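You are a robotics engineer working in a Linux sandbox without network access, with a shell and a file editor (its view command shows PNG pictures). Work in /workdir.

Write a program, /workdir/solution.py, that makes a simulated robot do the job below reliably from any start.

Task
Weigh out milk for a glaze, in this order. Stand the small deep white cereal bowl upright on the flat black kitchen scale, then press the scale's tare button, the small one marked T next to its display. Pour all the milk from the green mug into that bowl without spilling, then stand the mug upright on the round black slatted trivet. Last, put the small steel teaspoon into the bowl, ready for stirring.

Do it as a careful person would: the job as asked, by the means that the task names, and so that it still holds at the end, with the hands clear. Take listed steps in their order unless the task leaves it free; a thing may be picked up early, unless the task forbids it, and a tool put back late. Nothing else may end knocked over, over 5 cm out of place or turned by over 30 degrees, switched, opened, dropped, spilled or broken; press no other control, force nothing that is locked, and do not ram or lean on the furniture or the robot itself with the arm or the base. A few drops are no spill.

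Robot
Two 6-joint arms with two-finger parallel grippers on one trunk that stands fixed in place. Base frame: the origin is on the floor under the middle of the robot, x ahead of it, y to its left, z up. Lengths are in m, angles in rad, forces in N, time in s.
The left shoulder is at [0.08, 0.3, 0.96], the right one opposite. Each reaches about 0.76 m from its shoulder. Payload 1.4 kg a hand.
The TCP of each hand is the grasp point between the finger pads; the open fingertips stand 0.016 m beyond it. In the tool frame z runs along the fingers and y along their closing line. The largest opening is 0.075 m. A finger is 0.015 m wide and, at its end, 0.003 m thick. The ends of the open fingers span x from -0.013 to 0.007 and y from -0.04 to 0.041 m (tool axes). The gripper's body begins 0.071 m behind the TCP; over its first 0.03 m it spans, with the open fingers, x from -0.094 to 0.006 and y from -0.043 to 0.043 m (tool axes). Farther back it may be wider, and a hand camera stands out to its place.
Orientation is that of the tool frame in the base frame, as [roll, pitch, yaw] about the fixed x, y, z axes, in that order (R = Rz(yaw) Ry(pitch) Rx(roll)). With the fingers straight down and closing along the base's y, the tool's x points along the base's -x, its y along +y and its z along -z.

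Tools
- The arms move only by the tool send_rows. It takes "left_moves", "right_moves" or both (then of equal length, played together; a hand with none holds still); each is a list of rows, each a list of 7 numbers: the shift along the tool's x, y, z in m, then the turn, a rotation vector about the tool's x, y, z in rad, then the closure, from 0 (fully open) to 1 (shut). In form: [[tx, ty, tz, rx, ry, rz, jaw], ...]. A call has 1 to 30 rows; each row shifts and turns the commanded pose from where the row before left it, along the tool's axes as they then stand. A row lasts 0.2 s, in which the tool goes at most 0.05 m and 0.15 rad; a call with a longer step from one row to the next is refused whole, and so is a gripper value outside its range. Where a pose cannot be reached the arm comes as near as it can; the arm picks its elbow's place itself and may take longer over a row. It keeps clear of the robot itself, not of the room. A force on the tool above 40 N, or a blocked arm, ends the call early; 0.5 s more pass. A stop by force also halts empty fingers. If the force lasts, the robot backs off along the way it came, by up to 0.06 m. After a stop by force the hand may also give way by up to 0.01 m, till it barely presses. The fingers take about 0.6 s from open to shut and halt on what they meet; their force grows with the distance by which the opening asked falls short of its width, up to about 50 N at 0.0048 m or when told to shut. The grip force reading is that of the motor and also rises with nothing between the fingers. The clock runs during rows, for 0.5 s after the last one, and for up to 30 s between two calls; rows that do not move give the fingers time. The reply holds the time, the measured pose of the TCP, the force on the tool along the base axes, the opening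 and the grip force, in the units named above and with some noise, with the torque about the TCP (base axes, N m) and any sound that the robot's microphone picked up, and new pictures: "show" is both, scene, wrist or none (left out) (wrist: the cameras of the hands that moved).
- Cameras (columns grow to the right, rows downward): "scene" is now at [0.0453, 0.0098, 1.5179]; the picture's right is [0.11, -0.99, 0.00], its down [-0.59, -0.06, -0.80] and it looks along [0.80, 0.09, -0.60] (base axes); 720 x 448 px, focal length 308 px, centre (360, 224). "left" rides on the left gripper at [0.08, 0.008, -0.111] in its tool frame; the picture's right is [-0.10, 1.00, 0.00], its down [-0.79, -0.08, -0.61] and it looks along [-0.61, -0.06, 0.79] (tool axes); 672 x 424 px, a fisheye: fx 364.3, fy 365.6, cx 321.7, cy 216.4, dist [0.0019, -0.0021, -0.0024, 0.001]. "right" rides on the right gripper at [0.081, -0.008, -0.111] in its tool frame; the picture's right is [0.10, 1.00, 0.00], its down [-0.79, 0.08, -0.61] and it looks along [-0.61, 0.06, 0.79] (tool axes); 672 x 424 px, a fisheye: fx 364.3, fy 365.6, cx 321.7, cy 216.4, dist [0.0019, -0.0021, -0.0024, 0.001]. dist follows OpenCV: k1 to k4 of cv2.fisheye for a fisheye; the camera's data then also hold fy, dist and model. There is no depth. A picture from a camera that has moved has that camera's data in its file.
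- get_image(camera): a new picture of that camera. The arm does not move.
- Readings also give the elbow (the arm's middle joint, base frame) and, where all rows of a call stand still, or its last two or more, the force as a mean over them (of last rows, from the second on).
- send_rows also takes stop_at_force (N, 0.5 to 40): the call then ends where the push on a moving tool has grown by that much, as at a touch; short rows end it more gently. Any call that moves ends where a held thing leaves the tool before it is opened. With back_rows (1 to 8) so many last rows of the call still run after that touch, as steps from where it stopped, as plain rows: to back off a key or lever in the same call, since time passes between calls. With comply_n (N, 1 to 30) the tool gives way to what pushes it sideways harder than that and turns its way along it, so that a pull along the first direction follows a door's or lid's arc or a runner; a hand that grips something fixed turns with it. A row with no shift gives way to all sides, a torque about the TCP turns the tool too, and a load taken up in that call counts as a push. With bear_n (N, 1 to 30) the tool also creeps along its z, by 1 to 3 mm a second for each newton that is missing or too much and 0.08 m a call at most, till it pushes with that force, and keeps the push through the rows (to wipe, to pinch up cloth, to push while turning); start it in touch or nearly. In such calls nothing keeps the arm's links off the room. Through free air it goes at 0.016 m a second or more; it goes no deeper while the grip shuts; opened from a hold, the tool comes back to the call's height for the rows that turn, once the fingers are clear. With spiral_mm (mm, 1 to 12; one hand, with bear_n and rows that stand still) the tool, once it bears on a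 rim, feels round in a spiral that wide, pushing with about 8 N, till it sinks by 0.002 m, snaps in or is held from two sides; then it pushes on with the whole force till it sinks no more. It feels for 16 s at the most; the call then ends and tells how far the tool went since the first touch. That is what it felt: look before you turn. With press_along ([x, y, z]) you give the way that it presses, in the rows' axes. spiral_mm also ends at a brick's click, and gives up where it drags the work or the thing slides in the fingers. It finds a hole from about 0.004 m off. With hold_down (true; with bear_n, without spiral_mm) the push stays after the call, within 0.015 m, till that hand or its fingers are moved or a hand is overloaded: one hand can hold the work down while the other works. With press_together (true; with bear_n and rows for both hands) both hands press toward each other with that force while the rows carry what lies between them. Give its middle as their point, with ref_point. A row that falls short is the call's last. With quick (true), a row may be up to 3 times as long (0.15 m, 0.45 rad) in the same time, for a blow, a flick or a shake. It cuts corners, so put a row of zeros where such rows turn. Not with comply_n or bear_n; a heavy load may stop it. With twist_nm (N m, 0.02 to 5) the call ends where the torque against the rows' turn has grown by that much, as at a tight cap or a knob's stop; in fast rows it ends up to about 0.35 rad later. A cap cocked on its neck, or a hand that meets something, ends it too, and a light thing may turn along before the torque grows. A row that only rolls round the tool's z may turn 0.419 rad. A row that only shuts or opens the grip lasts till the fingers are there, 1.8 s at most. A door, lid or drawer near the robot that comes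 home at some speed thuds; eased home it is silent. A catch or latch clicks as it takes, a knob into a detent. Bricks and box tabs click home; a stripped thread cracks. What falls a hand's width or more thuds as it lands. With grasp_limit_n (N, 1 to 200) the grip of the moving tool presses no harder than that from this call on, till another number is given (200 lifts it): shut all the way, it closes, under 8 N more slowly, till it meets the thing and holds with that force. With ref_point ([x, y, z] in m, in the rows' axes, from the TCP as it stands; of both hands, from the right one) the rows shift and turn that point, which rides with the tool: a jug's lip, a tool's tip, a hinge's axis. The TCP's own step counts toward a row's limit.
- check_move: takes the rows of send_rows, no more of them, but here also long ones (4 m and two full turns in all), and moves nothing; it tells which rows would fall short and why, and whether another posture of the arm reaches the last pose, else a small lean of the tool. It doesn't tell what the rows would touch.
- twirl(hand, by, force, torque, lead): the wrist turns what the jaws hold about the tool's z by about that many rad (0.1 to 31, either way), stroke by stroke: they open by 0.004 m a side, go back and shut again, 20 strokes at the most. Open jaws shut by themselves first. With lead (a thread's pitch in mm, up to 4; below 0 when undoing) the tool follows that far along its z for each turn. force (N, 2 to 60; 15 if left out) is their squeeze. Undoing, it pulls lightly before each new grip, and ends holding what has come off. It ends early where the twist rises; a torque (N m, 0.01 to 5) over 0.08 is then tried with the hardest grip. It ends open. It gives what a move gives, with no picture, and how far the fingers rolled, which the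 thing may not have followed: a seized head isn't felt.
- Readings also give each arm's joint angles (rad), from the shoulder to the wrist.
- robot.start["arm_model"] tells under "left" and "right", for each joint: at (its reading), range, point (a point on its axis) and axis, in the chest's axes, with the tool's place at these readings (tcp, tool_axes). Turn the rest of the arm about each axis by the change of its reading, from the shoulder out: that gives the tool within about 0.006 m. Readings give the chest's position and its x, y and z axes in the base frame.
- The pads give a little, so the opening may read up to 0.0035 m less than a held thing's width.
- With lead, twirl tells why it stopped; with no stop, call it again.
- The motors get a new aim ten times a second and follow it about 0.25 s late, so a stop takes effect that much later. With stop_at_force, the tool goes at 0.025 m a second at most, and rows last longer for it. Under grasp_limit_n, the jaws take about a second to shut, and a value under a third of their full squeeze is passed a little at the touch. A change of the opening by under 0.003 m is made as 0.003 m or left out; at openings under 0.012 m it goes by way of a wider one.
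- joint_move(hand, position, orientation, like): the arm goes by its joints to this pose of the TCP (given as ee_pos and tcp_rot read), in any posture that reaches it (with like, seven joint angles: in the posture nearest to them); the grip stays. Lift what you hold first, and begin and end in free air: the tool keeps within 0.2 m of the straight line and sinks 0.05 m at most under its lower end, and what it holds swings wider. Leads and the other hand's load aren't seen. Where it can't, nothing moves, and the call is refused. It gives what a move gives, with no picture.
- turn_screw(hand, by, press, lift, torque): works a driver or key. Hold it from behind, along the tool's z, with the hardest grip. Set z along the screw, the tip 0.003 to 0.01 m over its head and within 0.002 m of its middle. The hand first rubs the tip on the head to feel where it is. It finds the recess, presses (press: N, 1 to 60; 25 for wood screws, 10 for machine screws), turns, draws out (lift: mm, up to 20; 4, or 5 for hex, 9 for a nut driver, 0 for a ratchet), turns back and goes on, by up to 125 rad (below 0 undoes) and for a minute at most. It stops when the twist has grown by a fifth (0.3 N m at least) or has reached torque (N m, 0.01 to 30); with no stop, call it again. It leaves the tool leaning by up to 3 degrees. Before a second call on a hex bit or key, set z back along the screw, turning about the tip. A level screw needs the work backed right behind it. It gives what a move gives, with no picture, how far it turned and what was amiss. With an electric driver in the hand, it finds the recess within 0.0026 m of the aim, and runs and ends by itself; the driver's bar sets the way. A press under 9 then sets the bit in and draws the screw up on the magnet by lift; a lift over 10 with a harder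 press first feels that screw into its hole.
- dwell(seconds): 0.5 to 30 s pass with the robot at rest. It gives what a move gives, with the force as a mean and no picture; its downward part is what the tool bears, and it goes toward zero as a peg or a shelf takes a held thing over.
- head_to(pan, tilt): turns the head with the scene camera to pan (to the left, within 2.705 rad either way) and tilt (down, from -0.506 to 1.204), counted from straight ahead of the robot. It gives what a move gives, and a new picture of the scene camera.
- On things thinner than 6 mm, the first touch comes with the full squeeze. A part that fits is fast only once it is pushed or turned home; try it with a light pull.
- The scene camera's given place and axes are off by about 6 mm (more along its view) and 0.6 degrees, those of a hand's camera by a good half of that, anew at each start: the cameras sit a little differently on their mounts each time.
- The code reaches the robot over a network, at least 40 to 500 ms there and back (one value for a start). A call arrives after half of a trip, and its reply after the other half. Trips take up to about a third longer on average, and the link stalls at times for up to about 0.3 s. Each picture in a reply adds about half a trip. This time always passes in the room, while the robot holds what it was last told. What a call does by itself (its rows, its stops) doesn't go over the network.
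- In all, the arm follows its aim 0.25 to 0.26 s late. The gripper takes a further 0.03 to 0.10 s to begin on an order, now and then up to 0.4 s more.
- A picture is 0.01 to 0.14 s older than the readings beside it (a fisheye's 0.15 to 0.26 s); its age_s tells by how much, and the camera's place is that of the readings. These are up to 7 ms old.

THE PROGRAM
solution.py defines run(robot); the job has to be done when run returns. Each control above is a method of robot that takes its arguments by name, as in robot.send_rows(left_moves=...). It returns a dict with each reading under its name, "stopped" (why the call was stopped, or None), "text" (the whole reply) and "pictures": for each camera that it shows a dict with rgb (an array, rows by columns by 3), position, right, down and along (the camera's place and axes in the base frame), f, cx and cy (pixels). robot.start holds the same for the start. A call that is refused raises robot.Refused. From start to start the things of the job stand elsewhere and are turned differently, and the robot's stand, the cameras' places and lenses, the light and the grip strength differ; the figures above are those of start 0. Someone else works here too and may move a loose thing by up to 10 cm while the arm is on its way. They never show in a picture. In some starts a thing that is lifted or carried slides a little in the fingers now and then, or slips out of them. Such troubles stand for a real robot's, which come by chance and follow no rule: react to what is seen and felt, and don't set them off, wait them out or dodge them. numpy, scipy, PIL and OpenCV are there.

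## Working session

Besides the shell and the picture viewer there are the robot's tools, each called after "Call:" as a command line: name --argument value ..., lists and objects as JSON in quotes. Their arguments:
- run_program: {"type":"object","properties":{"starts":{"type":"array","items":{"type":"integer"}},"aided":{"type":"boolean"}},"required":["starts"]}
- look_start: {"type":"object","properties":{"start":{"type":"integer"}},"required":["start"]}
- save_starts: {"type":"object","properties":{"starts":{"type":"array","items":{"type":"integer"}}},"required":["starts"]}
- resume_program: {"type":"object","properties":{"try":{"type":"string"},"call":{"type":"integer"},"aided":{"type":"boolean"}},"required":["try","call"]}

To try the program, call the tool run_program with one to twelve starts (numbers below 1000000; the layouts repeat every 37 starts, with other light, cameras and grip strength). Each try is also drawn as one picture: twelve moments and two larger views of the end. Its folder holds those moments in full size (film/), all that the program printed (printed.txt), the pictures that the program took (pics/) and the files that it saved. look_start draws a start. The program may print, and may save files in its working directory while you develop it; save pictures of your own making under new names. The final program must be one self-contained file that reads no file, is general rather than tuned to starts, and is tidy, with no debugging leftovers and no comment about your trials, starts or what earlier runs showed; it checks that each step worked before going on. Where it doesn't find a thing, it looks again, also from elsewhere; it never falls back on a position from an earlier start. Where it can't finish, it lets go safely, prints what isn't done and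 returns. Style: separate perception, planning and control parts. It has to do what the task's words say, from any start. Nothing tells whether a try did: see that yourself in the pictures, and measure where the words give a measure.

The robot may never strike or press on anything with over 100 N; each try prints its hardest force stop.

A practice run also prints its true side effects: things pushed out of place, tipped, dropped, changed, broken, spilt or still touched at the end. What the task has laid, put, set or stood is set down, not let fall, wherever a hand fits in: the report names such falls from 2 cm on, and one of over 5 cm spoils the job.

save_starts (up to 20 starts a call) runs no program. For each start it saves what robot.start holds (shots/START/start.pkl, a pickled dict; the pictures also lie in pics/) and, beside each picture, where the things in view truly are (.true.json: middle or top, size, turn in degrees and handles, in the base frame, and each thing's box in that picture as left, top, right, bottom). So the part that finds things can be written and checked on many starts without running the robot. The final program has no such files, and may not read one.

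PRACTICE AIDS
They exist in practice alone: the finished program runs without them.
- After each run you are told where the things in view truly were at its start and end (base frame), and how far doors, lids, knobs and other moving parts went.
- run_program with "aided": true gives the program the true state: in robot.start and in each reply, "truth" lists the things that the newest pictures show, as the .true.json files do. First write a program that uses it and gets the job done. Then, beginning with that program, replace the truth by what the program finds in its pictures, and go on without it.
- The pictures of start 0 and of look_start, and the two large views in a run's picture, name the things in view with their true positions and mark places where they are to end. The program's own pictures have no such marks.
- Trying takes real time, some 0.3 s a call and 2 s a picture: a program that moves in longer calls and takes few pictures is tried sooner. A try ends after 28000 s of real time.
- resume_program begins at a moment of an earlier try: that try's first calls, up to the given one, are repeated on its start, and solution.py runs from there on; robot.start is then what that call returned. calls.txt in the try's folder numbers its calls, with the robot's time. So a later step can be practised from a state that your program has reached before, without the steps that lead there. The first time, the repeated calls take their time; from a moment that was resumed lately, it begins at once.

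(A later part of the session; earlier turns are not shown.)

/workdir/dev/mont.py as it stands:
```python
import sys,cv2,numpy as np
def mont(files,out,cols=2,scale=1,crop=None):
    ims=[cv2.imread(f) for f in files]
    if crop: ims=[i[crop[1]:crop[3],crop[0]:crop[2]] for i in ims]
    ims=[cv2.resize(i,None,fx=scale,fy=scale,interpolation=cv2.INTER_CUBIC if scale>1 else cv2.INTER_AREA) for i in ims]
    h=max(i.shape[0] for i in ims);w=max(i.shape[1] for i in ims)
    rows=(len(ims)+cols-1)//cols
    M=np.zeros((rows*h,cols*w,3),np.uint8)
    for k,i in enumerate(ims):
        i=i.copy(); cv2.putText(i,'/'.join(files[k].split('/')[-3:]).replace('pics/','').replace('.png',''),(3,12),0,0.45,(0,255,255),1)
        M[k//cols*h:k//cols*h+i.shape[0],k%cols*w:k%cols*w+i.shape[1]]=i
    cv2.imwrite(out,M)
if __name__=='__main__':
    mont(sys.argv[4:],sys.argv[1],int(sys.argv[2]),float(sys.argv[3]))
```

View /tmp/m1.png

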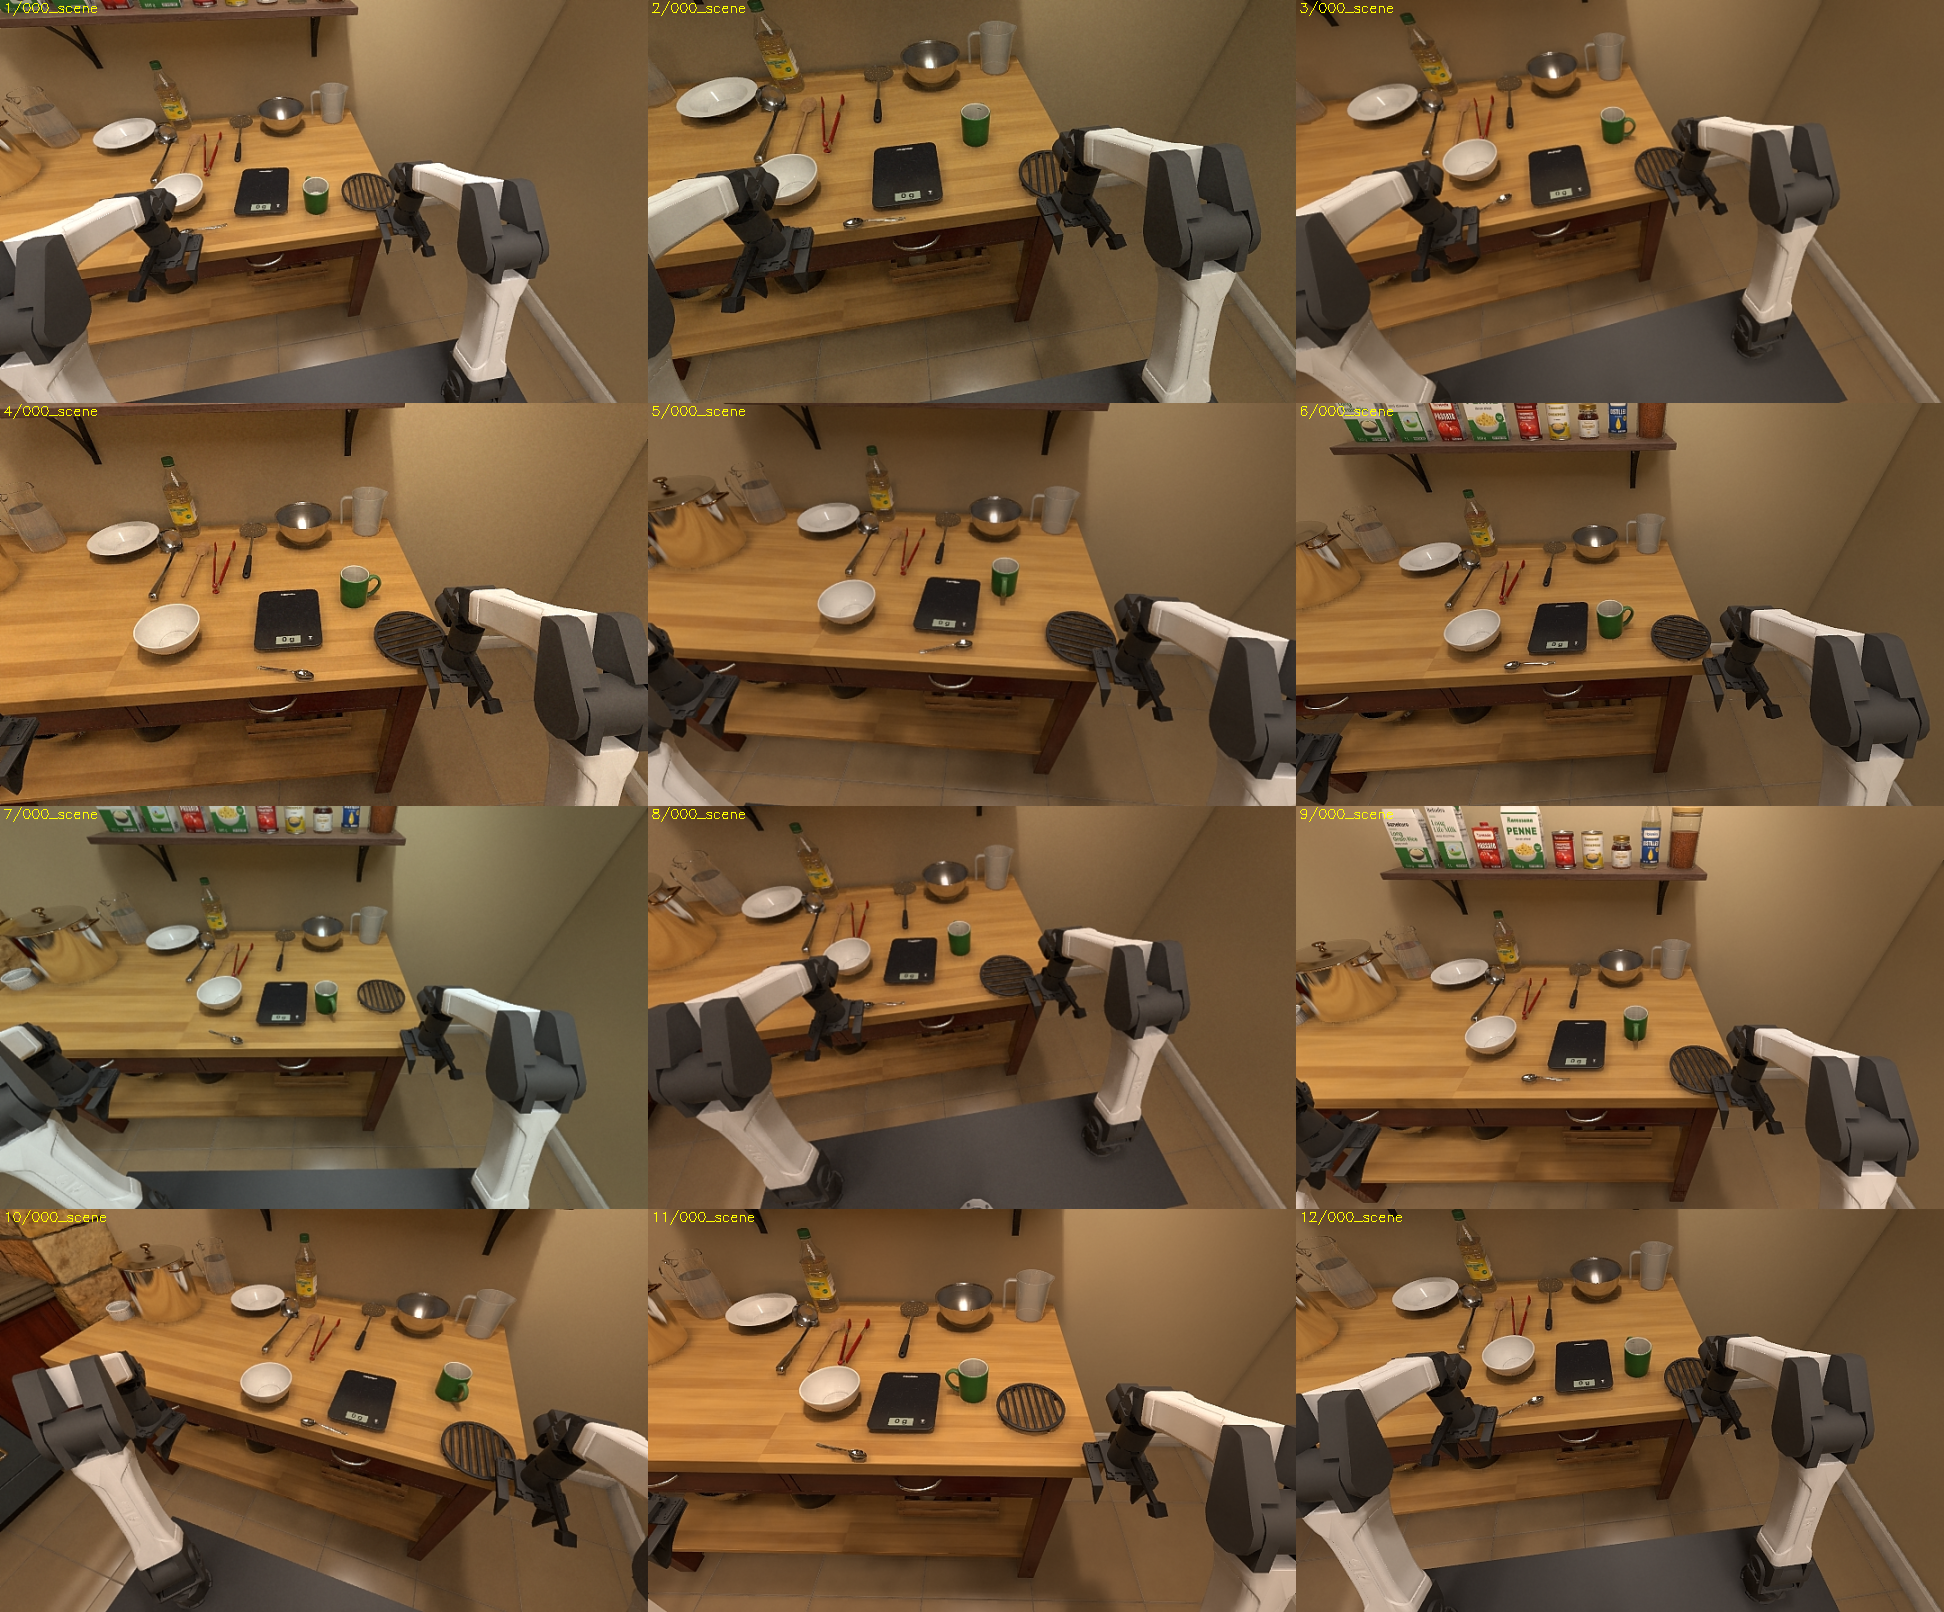

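```bash
cd /workdir; python3 - <<'E'
import cv2,json,numpy as np
ims=[]
for s in [2,4,10,11]:
    im=cv2.imread(f'shots/{s}/pics/000_scene.png')
    t={x['name']:x for x in json.load(open(f'shots/{s}/pics/000_scene.true.json'))['things']}
    b=t['kitchen scale']['box']; cx=(b[0]+b[2])//2; cy=(b[1]+b[3])//2
    c=im[cy-70:cy+70,cx-170:cx+170]
    ims.append(cv2.resize(c,None,fx=2.8,fy=2.8,interpolation=cv2.INTER_CUBIC))
cv2.imwrite('/tmp/m.png',np.vstack([np.hstack(ims[:2]),np.hstack(ims[2:])]))
for s in range(40):
    c=json.load(open(f'shots/{s}/pics/000_scene.json')); l=json.load(open(f'shots/{s}/pics/000_left.json'))
    t={x['name']:x for x in json.load(open(f'shots/{s}/pics/000_scene.true.json'))['things']}
    k=t['kitchen scale']; b=t['kitchen scale tare button']; a=np.radians(k['yaw']); R=np.array([[np.cos(a),-np.sin(a)],[np.sin(a),np.cos(a)]])
    m=t['mug']; a=np.radians(m['yaw']); Rm=np.array([[np.cos(a),-np.sin(a)],[np.sin(a),np.cos(a)]])
    p=t['teaspoon']; a=np.radians(p['yaw']); Rp=np.array([[np.cos(a),-np.sin(a)],[np.sin(a),np.cos(a)]])
    print(s,c['position'],c['f'],l['f'],l['cx'],l['cy'],'btn',(R.T@(np.array(b['centre'][:2])-k['centre'][:2])).round(3),'h',(Rm.T@(np.array(m['handles'][0][:2])-m['centre'][:2])).round(3),m['centre'][2],'sp',(Rp.T@(np.array(p['handles'][0][:2])-p['centre'][:2])).round(3), t.get('cutlery drawer',{}).get('centre'))
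E
```

```text
0 [0.0453, 0.0098, 1.5179] 307.6 364.3 321.7 216.4 btn [ 0.055 -0.085] h [0.053 0.   ] 0.927 sp [-0.019 -0.   ] None
1 [0.0364, -0.0146, 1.502] 283.0 364.3 321.7 216.4 btn [ 0.055 -0.086] h [0.054 0.   ] 0.927 sp [-0.019  0.   ] [0.731, 0.099, 0.725]
2 [0.0344, -0.014, 1.4989] 369.2 364.3 321.7 216.4 btn [ 0.055 -0.086] h [ 0.053 -0.   ] 0.927 sp [-0.019 -0.   ] None
3 [0.0284, -0.0196, 1.4926] 298.5 364.3 321.7 216.4 btn [ 0.055 -0.086] h [0.054 0.   ] 0.927 sp [-0.019 -0.   ] [0.731, 0.099, 0.725]
4 [0.0417, -0.0067, 1.5095] 364.7 364.3 321.7 216.4 btn [ 0.055 -0.086] h [0.053 0.001] 0.927 sp [-0.019 -0.   ] None
5 [0.0399, 0.0057, 1.5059] 340.9 364.3 321.7 216.4 btn [ 0.055 -0.086] h [ 0.053 -0.   ] 0.927 sp [-0.02  -0.001] None
6 [0.0435, -0.0056, 1.513] 313.0 364.3 321.7 216.4 btn [ 0.055 -0.086] h [ 0.054 -0.001] 0.927 sp [-0.019 -0.   ] None
7 [0.0391, -0.0013, 1.5043] 268.5 364.3 321.7 216.4 btn [ 0.055 -0.086] h [0.053 0.   ] 0.927 sp [-0.02 -0.  ] None
8 [0.0287, -0.0121, 1.491] 273.1 364.3 321.7 216.4 btn [ 0.055 -0.086] h [ 0.053 -0.001] 0.927 sp [-0.019 -0.   ] [0.731, 0.049, 0.725]
9 [0.0484, -0.0011, 1.5147] 304.9 364.3 321.7 216.4 btn [ 0.055 -0.086] h [0.053 0.001] 0.927 sp [-0.019 -0.   ] None
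10 [0.0322, 0.0261, 1.5] 306.2 364.3 321.7 216.4 btn [ 0.055 -0.086] h [ 0.054 -0.   ] 0.927 sp [-0.019 -0.   ] None
11 [0.039, 0.001, 1.5042] 368.8 364.3 321.7 216.4 btn [ 0.055 -0.086] h [ 0.053 -0.   ] 0.927 sp [-0.019  0.   ] None
12 [0.0309, -0.0099, 1.4934] 305.3 364.3 321.7 216.4 btn [ 0.055 -0.086] h [0.054 0.   ] 0.927 sp [-0.019  0.   ] [0.731, 0.049, 0.725]
13 [0.0444, 0.0096, 1.5156] 333.7 364.3 321.7 216.4 btn [ 0.055 -0.086] h [ 0.053 -0.   ] 0.927 sp [-0.019 -0.   ] [0.731, 0.099, 0.725]
14 [0.0333, 0.004, 1.4958] 367.8 364.3 321.7 216.4 btn [ 0.056 -0.085] h [ 0.053 -0.   ] 0.927 sp [-0.019 -0.   ] None
15 [0.0394, -0.0008, 1.4999] 290.5 364.3 321.7 216.4 btn [ 0.055 -0.086] h [0.053 0.   ] 0.927 sp [-0.019 -0.   ] None
16 [0.0409, 0.0121, 1.5091] 316.8 364.3 321.7 216.4 btn [ 0.055 -0.086] h [ 0.053 -0.001] 0.927 sp [-0.019 -0.   ] None
17 [0.0457, 0.0228, 1.5254] 287.9 364.3 321.7 216.4 btn [ 0.055 -0.086] h [0.053 0.   ] 0.927 sp [-0.019  0.   ] None
18 [0.0326, 0.0058, 1.4949] 279.1 364.3 321.7 216.4 btn [ 0.054 -0.086] h [ 0.053 -0.001] 0.927 sp [-0.019 -0.001] [0.731, 0.049, 0.725]
19 [0.0402, 0.0084, 1.5069] 360.1 364.3 321.7 216.4 btn [ 0.055 -0.086] h [ 0.053 -0.001] 0.927 sp [-0.019 -0.   ] None
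20 [0.0444, 0.0019, 1.5145] 345.7 364.3 321.7 216.4 btn [ 0.055 -0.086] h [0.053 0.   ] 0.927 sp [-0.019  0.   ] None
21 [0.0279, 0.0218, 1.4927] 273.6 364.3 321.7 216.4 btn [ 0.055 -0.086] h [0.053 0.   ] 0.927 sp [-0.019 -0.   ] None
22 [0.0311, 0.0028, 1.4928] 340.3 364.3 321.7 216.4 btn [ 0.055 -0.086] h [ 0.053 -0.   ] 0.927 sp [-0.019 -0.   ] None
23 [0.0306, 0.0148, 1.4939] 342.3 364.3 321.7 216.4 btn [ 0.055 -0.086] h [0.054 0.   ] 0.927 sp [-0.019  0.   ] None
24 [0.0435, -0.0039, 1.5127] 332.3 364.3 321.7 216.4 btn [ 0.055 -0.086] h [ 0.053 -0.   ] 0.927 sp [-0.02  0.  ] None
25 [0.0406, -0.009, 1.5078] 284.5 364.3 321.7 216.4 btn [ 0.055 -0.086] h [ 0.054 -0.   ] 0.927 sp [-0.019 -0.   ] [0.731, 0.149, 0.725]
26 [0.0434, -0.0059, 1.5126] 312.9 364.3 321.7 216.4 btn [ 0.055 -0.086] h [0.053 0.   ] 0.927 sp [-0.019 -0.   ] None
27 [0.0321, 0.0027, 1.4941] 326.9 364.3 321.7 216.4 btn [ 0.055 -0.085] h [ 0.053 -0.   ] 0.927 sp [-0.019 -0.   ] None
28 [0.0357, 0.0062, 1.4992] 270.4 364.3 321.7 216.4 btn [ 0.055 -0.086] h [0.054 0.001] 0.927 sp [-0.019 -0.   ] None
29 [0.0423, 0.0213, 1.5154] 287.4 364.3 321.7 216.4 btn [ 0.056 -0.086] h [0.053 0.   ] 0.927 sp [-0.019 -0.   ] None
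30 [0.0316, -0.0045, 1.4935] 346.8 364.3 321.7 216.4 btn [ 0.055 -0.085] h [0.054 0.   ] 0.927 sp [-0.019 -0.   ] None
31 [0.0409, 0.0144, 1.5096] 295.7 364.3 321.7 216.4 btn [ 0.055 -0.086] h [ 0.053 -0.   ] 0.927 sp [-0.019 -0.   ] None
32 [0.0459, -0.006, 1.5185] 294.2 364.3 321.7 216.4 btn [ 0.056 -0.086] h [ 0.054 -0.   ] 0.927 sp [-0.019 -0.   ] None
33 [0.047, 0.0181, 1.5261] 287.4 364.3 321.7 216.4 btn [ 0.055 -0.086] h [0.053 0.   ] 0.927 sp [-0.019 -0.   ] None
34 [0.0467, -0.0097, 1.5216] 306.6 364.3 321.7 216.4 btn [ 0.055 -0.086] h [ 0.054 -0.   ] 0.927 sp [-0.019 -0.   ] None
35 [0.042, -0.0054, 1.5099] 282.4 364.3 321.7 216.4 btn [ 0.054 -0.086] h [0.054 0.   ] 0.927 sp [-0.019 -0.   ] [0.731, 0.099, 0.725]
36 [0.0287, -0.025, 1.495] 268.7 364.3 321.7 216.4 btn [ 0.055 -0.086] h [ 0.053 -0.   ] 0.927 sp [-0.019  0.   ] None
37 [0.0461, 0.005, 1.5188] 350.7 364.3 321.7 216.4 btn [ 0.055 -0.085] h [0.053 0.   ] 0.927 sp [-0.019 -0.   ] None
38 [0.0396, -0.0039, 1.5053] 355.8 364.3 321.7 216.4 btn [ 0.055 -0.086] h [0.054 0.   ] 0.927 sp [-0.019  0.   ] [0.731, 0.099, 0.725]
39 [0.043, -0.0174, 1.5152] 347.8 364.3 321.7 216.4 btn [ 0.055 -0.086] h [ 0.053 -0.   ] 0.927 sp [-0.019 -0.   ] None
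```

View /tmp/m.png

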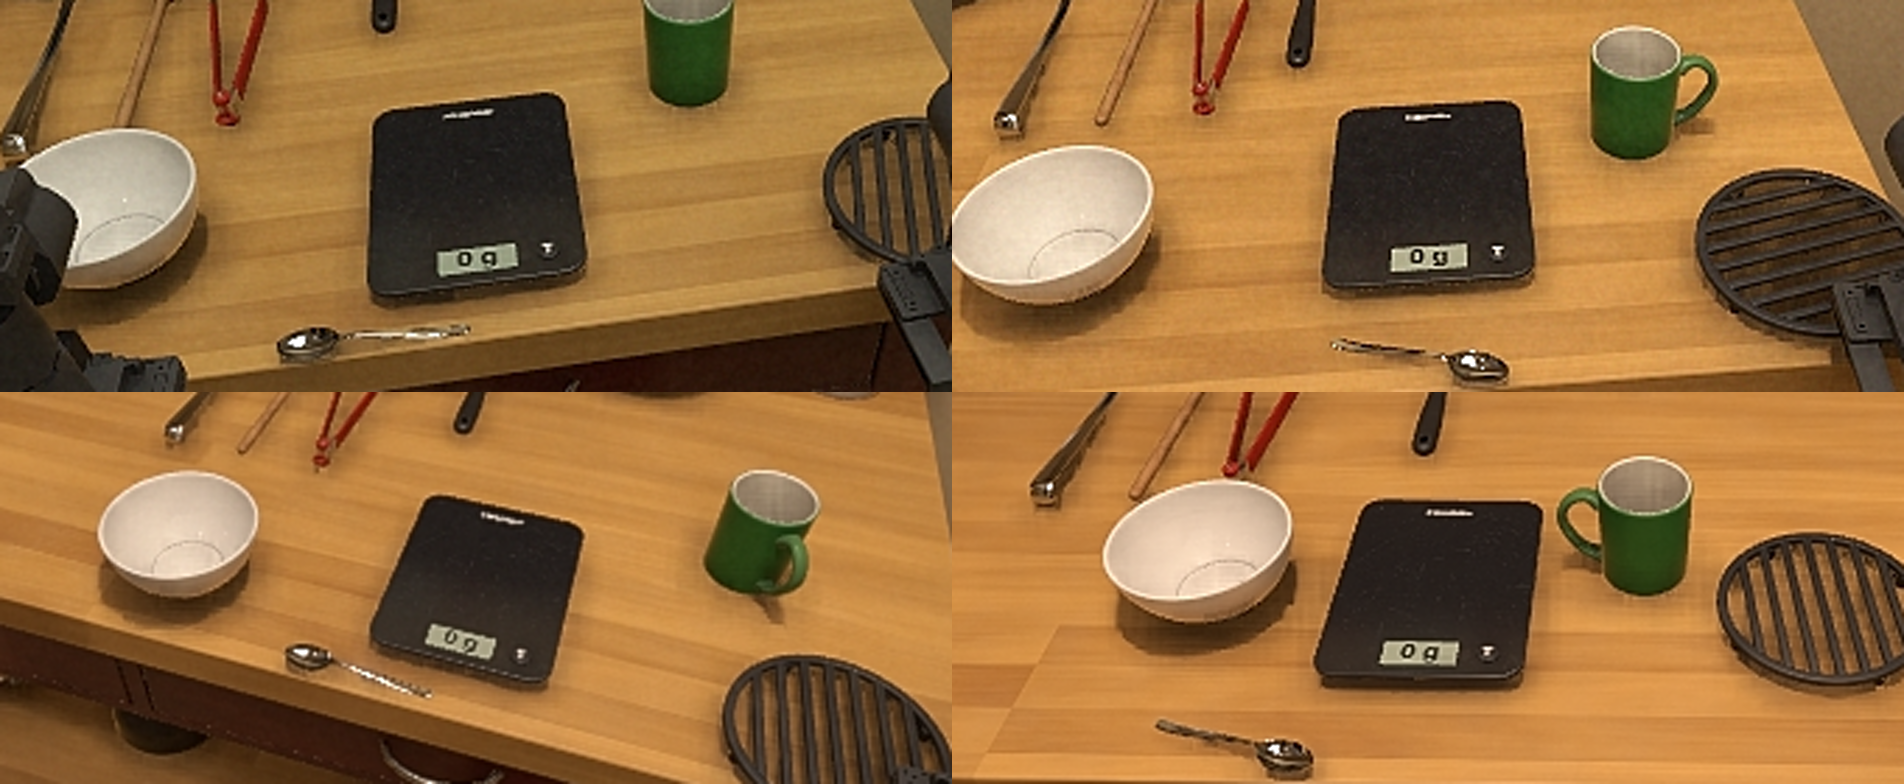

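```bash
cd /workdir; cat > dev/kin.py <<'E'
import numpy as np
from scipy.spatial.transform import Rotation as Rot
def unit(v):
    v=np.asarray(v,float); return v/np.linalg.norm(v)
def rv(v): return Rot.from_rotvec(v).as_matrix()
def logR(R): return Rot.from_matrix(R).as_rotvec()
def tool_R(az,pitch,roll):
    """az: heading, pitch: down from level, roll about the fingers (0: camera below)."""
    z=np.array([np.cos(az)*np.cos(pitch),np.sin(az)*np.cos(pitch),-np.sin(pitch)])
    y=np.array([-np.sin(az),np.cos(az),0.]); x=np.cross(y,z)
    return np.column_stack([x,y,z])@rv([0,0,roll])
class Kin:
    def __init__(s,start,side):
        m=start['arm_model'][side]; s.m=m; s.side=side
        s.chest=np.array(start['chest position'])
        P=np.array(m['point'])+s.chest; A=np.array(m['axis']); s.P=P; s.A=A; s.at=np.array(m['at']); s.range=np.array(m['range'])
        s.tcp=np.array(m['tcp'])+s.chest; s.R0=np.array(m['tool_axes'])
    def fk(s,q,T=False):
        R=np.eye(3); t=np.zeros(3)
        for i in range(7):
            if i==2: continue
            Ri=rv(unit(s.A[i])*(q[i]-s.at[i])); t=t+R@(s.P[i]-Ri@s.P[i]); R=R@Ri
        return R@s.tcp+t, R@(s.R0.T if T else s.R0)
E
python3 - <<'E'
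import sys; sys.path.insert(0,'dev')
from kin import *
import pickle
for st in [0,4,17]:
  d=pickle.load(open(f'shots/{st}/start.pkl','rb'))
  for side in ['left','right']:
    k=Kin(d,side); P=k.P
    R=Rot.from_euler('xyz',d[side+'_tcp_rot']).as_matrix()
    print(st,side,'rows?',np.abs(k.R0.T-R).max().round(4),'cols?',np.abs(k.R0-R).max().round(4),k.at)
    print('  L',np.linalg.norm(P[3]-P[1]),np.linalg.norm(P[4]-P[3]), 'tool-frame pts',[(R.T@(P[i]-k.tcp)).round(4) for i in (4,5,6)])
    print('  A',k.A[[0,1,5,6]].round(2).tolist(),k.range[0], P[0],P[1])
E
```

```text
0 left rows? 0.001 cols? 0.0098 [ 0.00419  0.47002  0.       1.62874  1.03812  1.57411 -0.00436]
  L 0.2639955681446187 0.2522759798316122 tool-frame pts [array([-0.044 ,  0.0004, -0.2403]), array([-0.0835,  0.0003, -0.1663]), array([-4.40e-02,  1.00e-04, -1.31e-01])]
  A [[0.0, 0.0, -1.0], [0.0, 1.0, 0.0], [1.0, -0.0, 0.0], [-0.0, -0.0, 1.0]] [-2.58309  3.01942] [0.06   0.3001 0.9191] [0.08 0.3  0.96]
0 right rows? 0.0013 cols? 0.0045 [-0.00349  0.46845  0.       1.62822  1.04249  1.56556 -0.00419]
  L 0.26403834948734245 0.2522297563730338 tool-frame pts [array([-0.0439,  0.0006, -0.2403]), array([-0.0834, -0.    , -0.1663]), array([-0.044 ,  0.0002, -0.131 ])]
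  A [[0.0, 0.0, 1.0], [0.0, 1.0, 0.0], [-1.0, 0.0, -0.0], [0.0, 0.01, -1.0]] [-2.58309  3.01942] [ 0.06   -0.2999  0.9191] [ 0.08   -0.2999  0.96  ]
4 left rows? 0.0007 cols? 0.0036 [-0.75259  0.47333  0.       1.6071   1.04947  1.58092 -0.74979]
  L 0.2640231997382047 0.252208326587367 tool-frame pts [array([-0.0436,  0.0005, -0.2402]), array([-0.073 ,  0.0268, -0.1663]), array([-0.0441, -0.    , -0.1309])]
  A [[0.0, 0.0, -1.0], [-0.68, 0.73, 0.0], [0.73, 0.68, 0.01], [-0.0, -0.02, 1.0]] [-2.58309  3.01942] [0.0602 0.2999 0.9189] [0.0748 0.3136 0.9598]
4 right rows? 0.001 cols? 0.0097 [-0.00419  0.4667   0.       1.62857  1.04161  1.56504 -0.00489]
  L 0.26403660731042583 0.2522420464553838 tool-frame pts [array([-0.0441,  0.0005, -0.2403]), array([-8.350e-02, -1.000e-04, -1.663e-01]), array([-4.41e-02,  1.00e-04, -1.31e-01])]
  A [[0.0, 0.0, 1.0], [0.0, 1.0, 0.0], [-1.0, 0.0, -0.0], [0.0, 0.01, -1.0]] [-2.58309  3.01942] [ 0.0602 -0.3001  0.9189] [ 0.0802 -0.3002  0.9598]
17 left rows? 0.001 cols? 0.011 [-0.92991  0.46164  0.       1.64497  1.03201  1.58057 -0.92677]
  L 0.2640445795694355 0.2522465064178293 tool-frame pts [array([-0.0437,  0.0005, -0.2403]), array([-0.0679,  0.0316, -0.1663]), array([-4.41e-02,  1.00e-04, -1.31e-01])]
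  A [[0.0, 0.0, -1.0], [-0.8, 0.6, 0.0], [0.6, 0.8, 0.0], [0.01, -0.01, 1.0]] [-2.58309  3.01942] [0.06  0.3   0.919] [0.072  0.316  0.9599]
17 right rows? 0.001 cols? 0.0111 [ 0.00454  0.46792  0.       1.62752  1.04126  1.56486 -0.00489]
  L 0.26399321960989836 0.25221441275232465 tool-frame pts [array([-0.0442,  0.0004, -0.2402]), array([-0.0836, -0.0002, -0.1662]), array([-0.0441, -0.    , -0.1309])]
  A [[0.0, 0.0, 1.0], [-0.0, 1.0, 0.0], [-1.0, -0.0, -0.01], [0.0, 0.01, -1.0]] [-2.58309  3.01942] [ 0.06  -0.3    0.919] [ 0.08   -0.2999  0.9599]
```

```bash
cd /workdir; cat >> dev/kin.py <<'E'

L1,L2,DEL,D5=0.264,0.2523,0.2405,0.074
WR=np.array([-0.044,0,-0.1663])
LO=np.array([-2.583,-1.536,0.035,-1.536,0.035,-2.059]); HI=np.array([3.019,2.059,3.054,1.536,3.107,2.059])
def ik(side,p,R):
    """returns q(6) and stretch slack (m; <0 unreachable)"""
    sg=1 if side=='left' else -1
    base=np.array([0.06,0.3*sg,0.96])
    C=p+R@WR-base; az=np.arctan2(C[1],C[0]); er=np.array([np.cos(az),np.sin(az),0]); et=np.array([-np.sin(az),np.cos(az),0])
    z=R[:,2]; zr,zt,zz=z@er,z@et,z[2]
    phi=np.arctan2(zr,zz)
    if phi<-np.pi/2: phi+=2*np.pi
    yaw=np.arctan2(zt,np.hypot(zr,zz))
    wr=C@er-0.02-D5*np.sin(phi); wz=C[2]-D5*np.cos(phi); d=np.hypot(wr,wz)
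    slack=L1+L2-d; d=min(d,L1+L2-1e-9)
    e=np.arccos(np.clip((d*d-L1*L1-L2*L2)/(2*L1*L2),-1,1))
    q2=np.arctan2(wr,wz)-np.arctan2(L2*np.sin(e),L1+L2*np.cos(e)); q4=e+DEL; q5=phi-q2-q4
    x0=np.cos(phi)*er-np.sin(phi)*np.array([0,0,1.]); y0=np.cross(z,x0)
    roll=np.arctan2(R[:,0]@y0,R[:,0]@x0)
    return np.array([-sg*az,q2,q4,q5,np.pi/2+sg*yaw,-sg*roll]),slack
def margin(side,p,R):
    q,s=ik(side,p,R); return s,min((q-LO).min(),(HI-q).min())
E
python3 - <<'E'
import sys; sys.path.insert(0,'dev')
from kin import *
import pickle
d=pickle.load(open(f'shots/4/start.pkl','rb'))
rng=np.random.default_rng(0)
for side in ['left','right']:
    k=Kin(d,side)
    for i in range(4):
        q=k.at+rng.uniform(-.6,.6,7); q[2]=0
        p,R=k.fk(q,True); qq,s=ik(side,p,R); print((np.delete(q,2)-qq).round(3),round(s,3))
E
cat > dev/h.py <<'E'
import numpy as np,pickle,os,sys
from kin import *
class H:
    def __init__(s,robot):
        s.r=robot; s.last=robot.start; s.log=[('start',{},robot.start)]
        s.cmd={a:s.pose(a) for a in('left','right')}; s.jaw={'left':0.,'right':0.}
    def pose(s,a): return np.array(s.last[a+'_ee_pos']),Rot.from_euler('xyz',s.last[a+'_tcp_rot']).as_matrix()
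    def call(s,name,**k):
        r=getattr(s.r,name)(**k)
        if 'left_ee_pos' in r: s.last=r
        s.log.append((name,k,r)); return r
    def save(s): pickle.dump(s.log,open('log.pkl','wb'))
    def truth(s): return {t['name']:t for t in (s.last.get('truth') or s.r.start['truth'])}
    def go(s,a,p=None,R=None,jaw=None,v=0.03,w=0.12,still=0,tag='',**k):
        p0,R0=s.cmd[a]; p=p0 if p is None else np.array(p,float); R=R0 if R is None else R
        if jaw is not None: s.jaw[a]=jaw
        d=logR(R0.T@R); n=int(max(1,np.ceil(np.linalg.norm(p-p0)/v),np.ceil(np.linalg.norm(d)/w)))
        rows=[]; pp,RR=p0,R0
        for i in range(1,n+1):
            pi=p0+(p-p0)*i/n; Ri=R0@rv(d*i/n)
            rows.append([*map(float,RR.T@(pi-pp)),*map(float,logR(RR.T@Ri)),float(s.jaw[a])]); pp,RR=pi,Ri
        rows+=[[0.]*6+[float(s.jaw[a])]]*still
        while rows:
            kk=dict(k)
            if len(rows)>30: kk.pop('show',None)
            r=s.call('send_rows',**{a+'_moves':rows[:30]},**kk); rows=rows[30:]
            if r['stopped']: break
        s.cmd[a]=(p,R); pm,Rm=s.pose(a)
        print(f"#{len(s.log)-1} t{r['t']:.1f} {tag} {a} cmd{p.round(3)} err{((pm-p)*1000).round(1)} rot{np.degrees(logR(Rm@R.T)).round(1)} F{r[a+'_wrist_force']} M{r[a+'_moment']} op{r[a+'_opening']} ff{r[a+'_finger_force']} slack{margin(a,p,R)[0]:.3f} stop:{r['stopped']}")
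        return r
E
cat > solution.py <<'E'
import sys,os
sys.path.insert(0,'/workdir/dev')
from h import *
D=np.radians
def run(robot):
    print(os.getcwd(), robot.start.keys())
    h=H(robot); T=h.truth(); print(T)
    try:
        m=np.array(T['mug']['centre']); 
        az=np.arctan2(m[1]+0.3,m[0]-0.06); e=np.array([np.cos(az),np.sin(az),0])
        h.go('right',h.cmd['right'][0]+[0,0,0.2]); print(h.last['text'])
        h.go('left',h.cmd['left'][0]+[0,0,0.2])
        for pit,d in [(55,.2),(45,.15),(35,0.12),(25,.10)]:
            R=tool_R(az,D(pit),0); h.go('right',m-R[:,2]*d+[0,0,.02],R,show='both',still=2,tag='mug')
        print(h.last['text'])
        R=tool_R(az,D(45),0); h.go('right',m-R[:,2]*.25+[0,0,.02],R)
        h.go('right',[0.4,-0.35,1.1],tool_R(0,D(60),0))
        for n,pit,d in [('cereal bowl',65,.15),('cereal bowl',35,.15),('kitchen scale',60,.2),('kitchen scale tare button',55,.07),('teaspoon',75,.1)]:
            m=np.array(T[n]['centre']); az=np.arctan2(m[1]-0.3,m[0]-0.06)
            R=tool_R(az,D(pit),0); p=m-R[:,2]*d
            h.go('left',[p[0],p[1],max(p[2],1.03)],R); h.go('left',p,R,show='both',still=2,tag=n)
        h.go('left',jaw=1,still=4,show='wrist')
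        h.go('left',jaw=.5,still=4,show='wrist')
        r=h.call('head_to',pan=0.0,tilt=0.75); print(r['text'])
    finally: h.save()
E
```

```text
[-0.001  0.    -0.001  0.001 -0.    -0.001] 0.039
[-0.    -0.     0.     0.    -0.    -0.001] 0.184
[-0.    -0.    -0.001  0.001 -0.    -0.   ] 0.124
[-0.001 -0.    -0.001  0.     0.    -0.001] 0.139
[ 0.    -0.001 -0.     0.001  0.     0.   ] 0.098
[ 0.    -0.001  0.     0.001 -0.     0.   ] 0.218
[ 0.    -0.001 -0.     0.001 -0.     0.   ] 0.207
[ 0.001 -0.001  0.     0.    -0.     0.001] 0.203
```

Call:
run_program --starts '[4]' --aided true

```text
start 4: the program ran to its end; ended at 46 s after 21 calls; force stops 0; side effects: none; picture: runs/003_start4/film.png
truly, at the start (base frame, m): cereal bowl middle [0.623, 0.332, 0.914], turned -168.0 degrees; kitchen scale middle [0.68, 0.046, 0.889], turned -90.0 degrees; kitchen scale tare button middle [0.594, -0.009, 0.899], slid to -0.0 (shut 0.0, open 0.002); mug middle [0.748, -0.157, 0.927], turned -89.0 degrees; trivet middle [0.584, -0.258, 0.889], turned -78.0 degrees; teaspoon middle [0.507, 0.055, 0.887], turned -109.0 degrees
truly, at the end (base frame, m): cereal bowl middle [0.623, 0.332, 0.914], turned -168.0 degrees; kitchen scale middle [0.679, 0.046, 0.889], turned -90.0 degrees; kitchen scale tare button middle [0.593, -0.008, 0.899], slid to -0.0 (shut 0.0, open 0.002); mug middle [0.748, -0.157, 0.927], turned -89.0 degrees; trivet middle [0.585, -0.258, 0.889], turned -77.0 degrees; teaspoon middle [0.507, 0.055, 0.887], turned -109.0 degrees; cutlery drawer middle [0.731, 0.099, 0.725], slid to 0.0 (shut 0.0, open 0.4)
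truly, parts that move: kitchen scale tare button slides from 0 (shut) to 2 (open) mm: -0 at the start, -0 to -0 on the way, -0 at the end; cutlery drawer slides from 0 (shut) to 400 (open) mm: 0 at the start, 0 to 0 on the way, 0 at the end
1.05 ] err[ -2.8  -0.7 -72.9] rot[-0.3 -0.3 -0.7] F[-6.4, 0.8, -2.3] M[-0.04, 0.01, -0.05] op0.0751 ff0.1 slack-0.015 stop:None
#11 t24.3  left cmd[0.5   0.325 1.03 ] err[  1.6  -0.2 -77.7] rot[ 0.1  0.1 -0.1] F[7.1, 1.4, 0.5] M[-0.03, 0.12, -0.02] op0.0751 ff0.1 slack0.167 stop:None
#12 t25.8 cereal bowl left cmd[0.5   0.325 1.   ] err[  1.2  -0.2 -71.1] rot[ 0.1 -0.6 -0.2] F[0.4, 0.4, 1.1] M[0.02, 0.01, -0.02] op0.0751 ff0.1 slack0.188 stop:None
#13 t28.9  left cmd[0.587 0.084 1.062] err[ -4.9  13.9 -74.7] rot[-0.5 -2.4  1.6] F[-3.6, 1.9, 0.3] M[0.0, -0.07, 0.01] op0.0751 ff0.1 slack-0.058 stop:None
#14 t30.5 kitchen scale left cmd[0.587 0.084 1.062] err[ -4.8  14.1 -74.7] rot[-0.5 -2.4  1.6] F[-3.1, 1.7, -0.6] M[0.01, -0.08, 0.0] op0.0751 ff0.1 slack-0.058 stop:None
#15 t32.4  left cmd[0.559 0.011 1.03 ] err[ -2.8  13.3 -86.6] rot[-0.  -0.9  1.7] F[11.4, -5.5, 2.6] M[0.04, 0.07, 0.0] op0.0751 ff0.0 slack-0.024 stop:None
#16 t34.3 kitchen scale tare button left cmd[0.559 0.011 0.956] err[  4.3   9.7 -43.2] rot[-1.2 -4.7  2. ] F[0.8, -2.7, 10.1] M[0.29, -0.02, 0.21] op0.0751 ff0.1 slack0.012 stop:None
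#17 t36.4  left cmd[0.484 0.067 1.03 ] err[ -4.3  10.9 -91.8] rot[ 0.3 -0.9  1. ] F[5.2, -2.6, -0.8] M[-0.04, -0.06, 0.01] op0.0751 ff0.1 slack-0.027 stop:None
#18 t38.1 teaspoon left cmd[0.484 0.067 0.984] err[ -1.8   9.8 -85.5] rot[ 0.  -1.4  1. ] F[4.5, -2.4, 0.5] M[0.05, 0.03, -0.03] op0.0751 ff0.1 slack-0.002 stop:None
#19 t41.0  left cmd[0.484 0.067 0.984] err[ -2.3  11.3 -85. ] rot[ 0.1 -1.3  1.5] F[5.2, -3.7, 1.3] M[0.05, 0.05, -0.06] op0.0 ff43.7 slack-0.002 stop:None
#20 t43.7  left cmd[0.484 0.067 0.984] err[ -2.2  11.5 -85. ] rot[ 0.1 -1.3  1.5] F[-0.4, 0.0, 0.4] M[-0.02, -0.04, -0.02] op0.0381 ff0.1 slack-0.002 stop:None
t: 45.4
left_ee_pos: [0.4821, 0.0789, 0.8986]
left_tcp_rot: [3.128, 0.281, 2.663]
left_wrist_force: [-0.6, -1.0, 0.6]
left_moment: [-0.01, -0.01, -0.02]
left_opening: 0.0381
left_finger_force: 0.1
left_joint angles: [0.487, 0.752, 0.0, 1.103, 1.005, 1.588, 0.009]
left_elbow: [0.237, 0.2061, 1.153]
right_ee_pos: [0.2954, -0.3799, 1.0754]
right_tcp_rot: [-3.107, 0.291, 3.072]
right_wrist_force: [2.4, -0.6, 1.4]
right_moment: [-0.04, -0.02, -0.04]
right_opening: 0.0751
right_finger_force: 0.2
right_joint angles: [-0.309, -0.124, 0.0, 1.545, 1.429, 1.538, -0.23]
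right_elbow: [0.048, -0.296, 1.2219]
chest position: [0.0002, -0.0001, 0.9598]
chest axes: [[1.0, 0.0, 0.0], [0.0, 1.0, 0.0], [0.0, 0.0, 1.0]]
head pan, tilt: [0.002, 0.75]
```

```bash
cd /workdir; ls runs/003_start4 runs/003_start4/*/; cat runs/003_start4/printed.txt | cut -c1-260 | grep -v '^left_\|^right_\|^chest\|^head' | head -30; cat runs/003_start4/calls.txt | head -8 | cut -c1-300
```

```text
runs/003_start4:
calls.txt
film
film.png
log.pkl
pics
printed.txt
solution.py

runs/003_start4/film/:
00_0s.png
01_6s.png
02_8s.png
03_12s.png
04_20s.png
05_22s.png
06_26s.png
07_30s.png
08_34s.png
09_44s.png
10_45s.png
11_46s.png

runs/003_start4/pics/:
000_left.json
000_left.png
000_right.json
000_right.png
000_scene.json
000_scene.png
003_right.json
003_right.png
003_scene.json
003_scene.png
004_right.json
004_right.png
004_scene.json
004_scene.png
005_right.json
005_right.png
005_scene.json
005_scene.png
006_right.json
006_right.png
006_scene.json
006_scene.png
011_left.json
011_left.png
011_scene.json
011_scene.png
013_left.json
013_left.png
013_scene.json
013_scene.png
015_left.json
015_left.png
015_scene.json
015_scene.png
017_left.json
017_left.png
017_scene.json
017_scene.png
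019_left.json
019_left.png
019_scene.json
019_scene.png
020_left.json
020_left.png
021_left.json
021_left.png
023_scene.json
023_scene.png
/workdir/runs/003_start4 dict_keys(['stopped', 'text', 't', 'left_ee_pos', 'left_tcp_rot', 'left_wrist_force', 'left_moment', 'left_opening', 'left_finger_force', 'left_joint angles', 'left_elbow', 'right_ee_pos', 'right_tcp_rot', 'right_wrist_force', 'right_m
{'cereal bowl': {'name': 'cereal bowl', 'centre': [0.623, 0.332, 0.914], 'size': [0.15, 0.148, 0.068], 'yaw': -168.0, 'tilt': 0, 'foot_top_z': [0.88, 0.948]}, 'kitchen scale': {'name': 'kitchen scale', 'centre': [0.68, 0.046, 0.889], 'size': [0.17, 0.22, 0.018
#1 t1.8  right cmd[ 0.398 -0.301  1.084] err[ -1.2   0.3 -75.3] rot[-0.  -0.1 -0. ] F[3.6, -0.7, 1.4] M[-0.01, -0.03, 0.03] op0.0751 ff0.0 slack0.003 stop:None
t: 1.8
right hand out of reach, approached as far as the arm can: row 5 (row 5: joint 4 at its end (1 is at the shoulder); short by 0.017 m and 0.0 rad)
right joints allow a turn about the tool's z of: [2.094, -2.094]
#2 t3.6  left cmd[0.297 0.565 1.088] err[ -0.3  -1.  -76.5] rot[ 0.2 -0.2  0.1] F[0.3, 0.0, -0.9] M[-0.01, 0.01, 0.02] op0.0751 ff0.0 slack-0.001 stop:None
#3 t5.8 mug right cmd[ 0.636 -0.18   1.111] err[-85.2 -47.7 -79.9] rot[-0.6 10.  -4.5] F[-6.6, -0.4, -4.2] M[0.07, -0.44, 0.03] op0.0751 ff0.1 slack-0.081 stop:None
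#4 t7.9 mug right cmd[ 0.644 -0.179  1.053] err[-110.4  -51.8  -83.6] rot[-1.3 13.6 -4.5] F[5.0, 0.4, 2.5] M[0.03, 0.05, 0.0] op0.0751 ff0.0 slack-0.011 stop:None
#5 t10.0 mug right cmd[ 0.652 -0.177  1.016] err[-121.7  -53.4  -90.5] rot[-1.4 14.3 -4.4] F[4.8, 0.4, 0.4] M[-0.03, 0.04, 0.03] op0.0751 ff0.1 slack0.044 stop:None
#6 t12.1 mug right cmd[ 0.659 -0.175  0.989] err[-115.6  -52.8  -69.1] rot[-1.  10.  -4.8] F[3.0, 0.3, 4.2] M[-0.09, 0.1, 0.0] op0.0751 ff0.1 slack0.088 stop:None
t: 12.1
right joints allow a turn about the tool's z of: [2.094, -2.094]
#7 t14.6  right cmd[ 0.575 -0.193  1.124] err[-95.9 -43.4 -70.9] rot[-1.2 13.5 -4.6] F[-7.6, -1.9, -4.8] M[0.05, -0.1, 0.07] op0.0751 ff0.0 slack-0.001 stop:None
#8 t17.1  right cmd[ 0.4  -0.35  1.1 ] err[-103.8  -30.   -24.2] rot[-1.5 13.3 -4.7] F[5.7, -1.7, 4.4] M[0.02, -0.06, -0.08] op0.0751 ff0.0 slack0.074 stop:None
#9 t20.4  left cmd[0.56  0.328 1.05 ] err[ -2.8  -0.7 -72.9] rot[-0.2 -0.3 -0.6] F[-6.5, 0.7, -2.8] M[-0.04, -0.02, -0.02] op0.0751 ff0.0 slack-0.015 stop:None
#10 t21.9 cereal bowl left cmd[0.56  0.328 1.05 ] err[ -2.8  -0.7 -72.9] rot[-0.3 -0.3 -0.7] F[-6.4, 0.8, -2.3] M[-0.04, 0.01, -0.05] op0.0751 ff0.1 slack-0.015 stop:None
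#11 t24.3  left cmd[0.5   0.325 1.03 ] err[  1.6  -0.2 -77.7] rot[ 0.1  0.1 -0.1] F[7.1, 1.4, 0.5] M[-0.03, 0.12, -0.02] op0.0751 ff0.1 slack0.167 stop:None
#12 t25.8 cereal bowl left cmd[0.5   0.325 1.   ] err[  1.2  -0.2 -71.1] rot[ 0.1 -0.6 -0.2] F[0.4, 0.4, 1.1] M[0.02, 0.01, -0.02] op0.0751 ff0.1 slack0.188 stop:None
#13 t28.9  left cmd[0.587 0.084 1.062] err[ -4.9  13.9 -74.7] rot[-0.5 -2.4  1.6] F[-3.6, 1.9, 0.3] M[0.0, -0.07, 0.01] op0.0751 ff0.1 slack-0.058 stop:None
#14 t30.5 kitchen scale left cmd[0.587 0.084 1.062] err[ -4.8  14.1 -74.7] rot[-0.5 -2.4  1.6] F[-3.1, 1.7, -0.6] M[0.01, -0.08, 0.0] op0.0751 ff0.1 slack-0.058 stop:None
#15 t32.4  left cmd[0.559 0.011 1.03 ] err[ -2.8  13.3 -86.6] rot[-0.  -0.9  1.7] F[11.4, -5.5, 2.6] M[0.04, 0.07, 0.0] op0.0751 ff0.0 slack-0.024 stop:None
#16 t34.3 kitchen scale tare button left cmd[0.559 0.011 0.956] err[  4.3   9.7 -43.2] rot[-1.2 -4.7  2. ] F[0.8, -2.7, 10.1] M[0.29, -0.02, 0.21] op0.0751 ff0.1 slack0.012 stop:None
#17 t36.4  left cmd[0.484 0.067 1.03 ] err[ -4.3  10.9 -91.8] rot[ 0.3 -0.9  1. ] F[5.2, -2.6, -0.8] M[-0.04, -0.06, 0.01] op0.0751 ff0.1 slack-0.027 stop:None
#18 t38.1 teaspoon left cmd[0.484 0.067 0.984] err[ -1.8   9.8 -85.5] rot[ 0.  -1.4  1. ] F[4.5, -2.4, 0.5] M[0.05, 0.03, -0.03] op0.0751 ff0.1 slack-0.002 stop:None
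#19 t41.0  left cmd[0.484 0.067 0.984] err[ -2.3  11.3 -85. ] rot[ 0.1 -1.3  1.5] F[5.2, -3.7, 1.3] M[0.05, 0.05, -0.06] op0.0 ff43.7 slack-0.002 stop:None
#20 t43.7  left cmd[0.484 0.067 0.984] err[ -2.2  11.5 -85. ] rot[ 0.1 -1.3  1.5] F[-0.4, 0.0, 0.4] M[-0.02, -0.04, -0.02] op0.0381 ff0.1 slack-0.002 stop:None
t: 45.4
1 1.8 s send_rows
2 3.6 s send_rows
3 5.8 s send_rows
4 7.9 s send_rows
5 10.0 s send_rows
6 12.1 s send_rows
7 14.6 s send_rows
8 17.1 s send_rows
```

```bash
cd /workdir; python3 dev/mont.py /tmp/m.png 3 1 runs/003_start4/pics/{005_right,006_right,011_left,013_left,015_left,017_left,020_left,021_left,015_scene}.png
```

```text
(no output)
```

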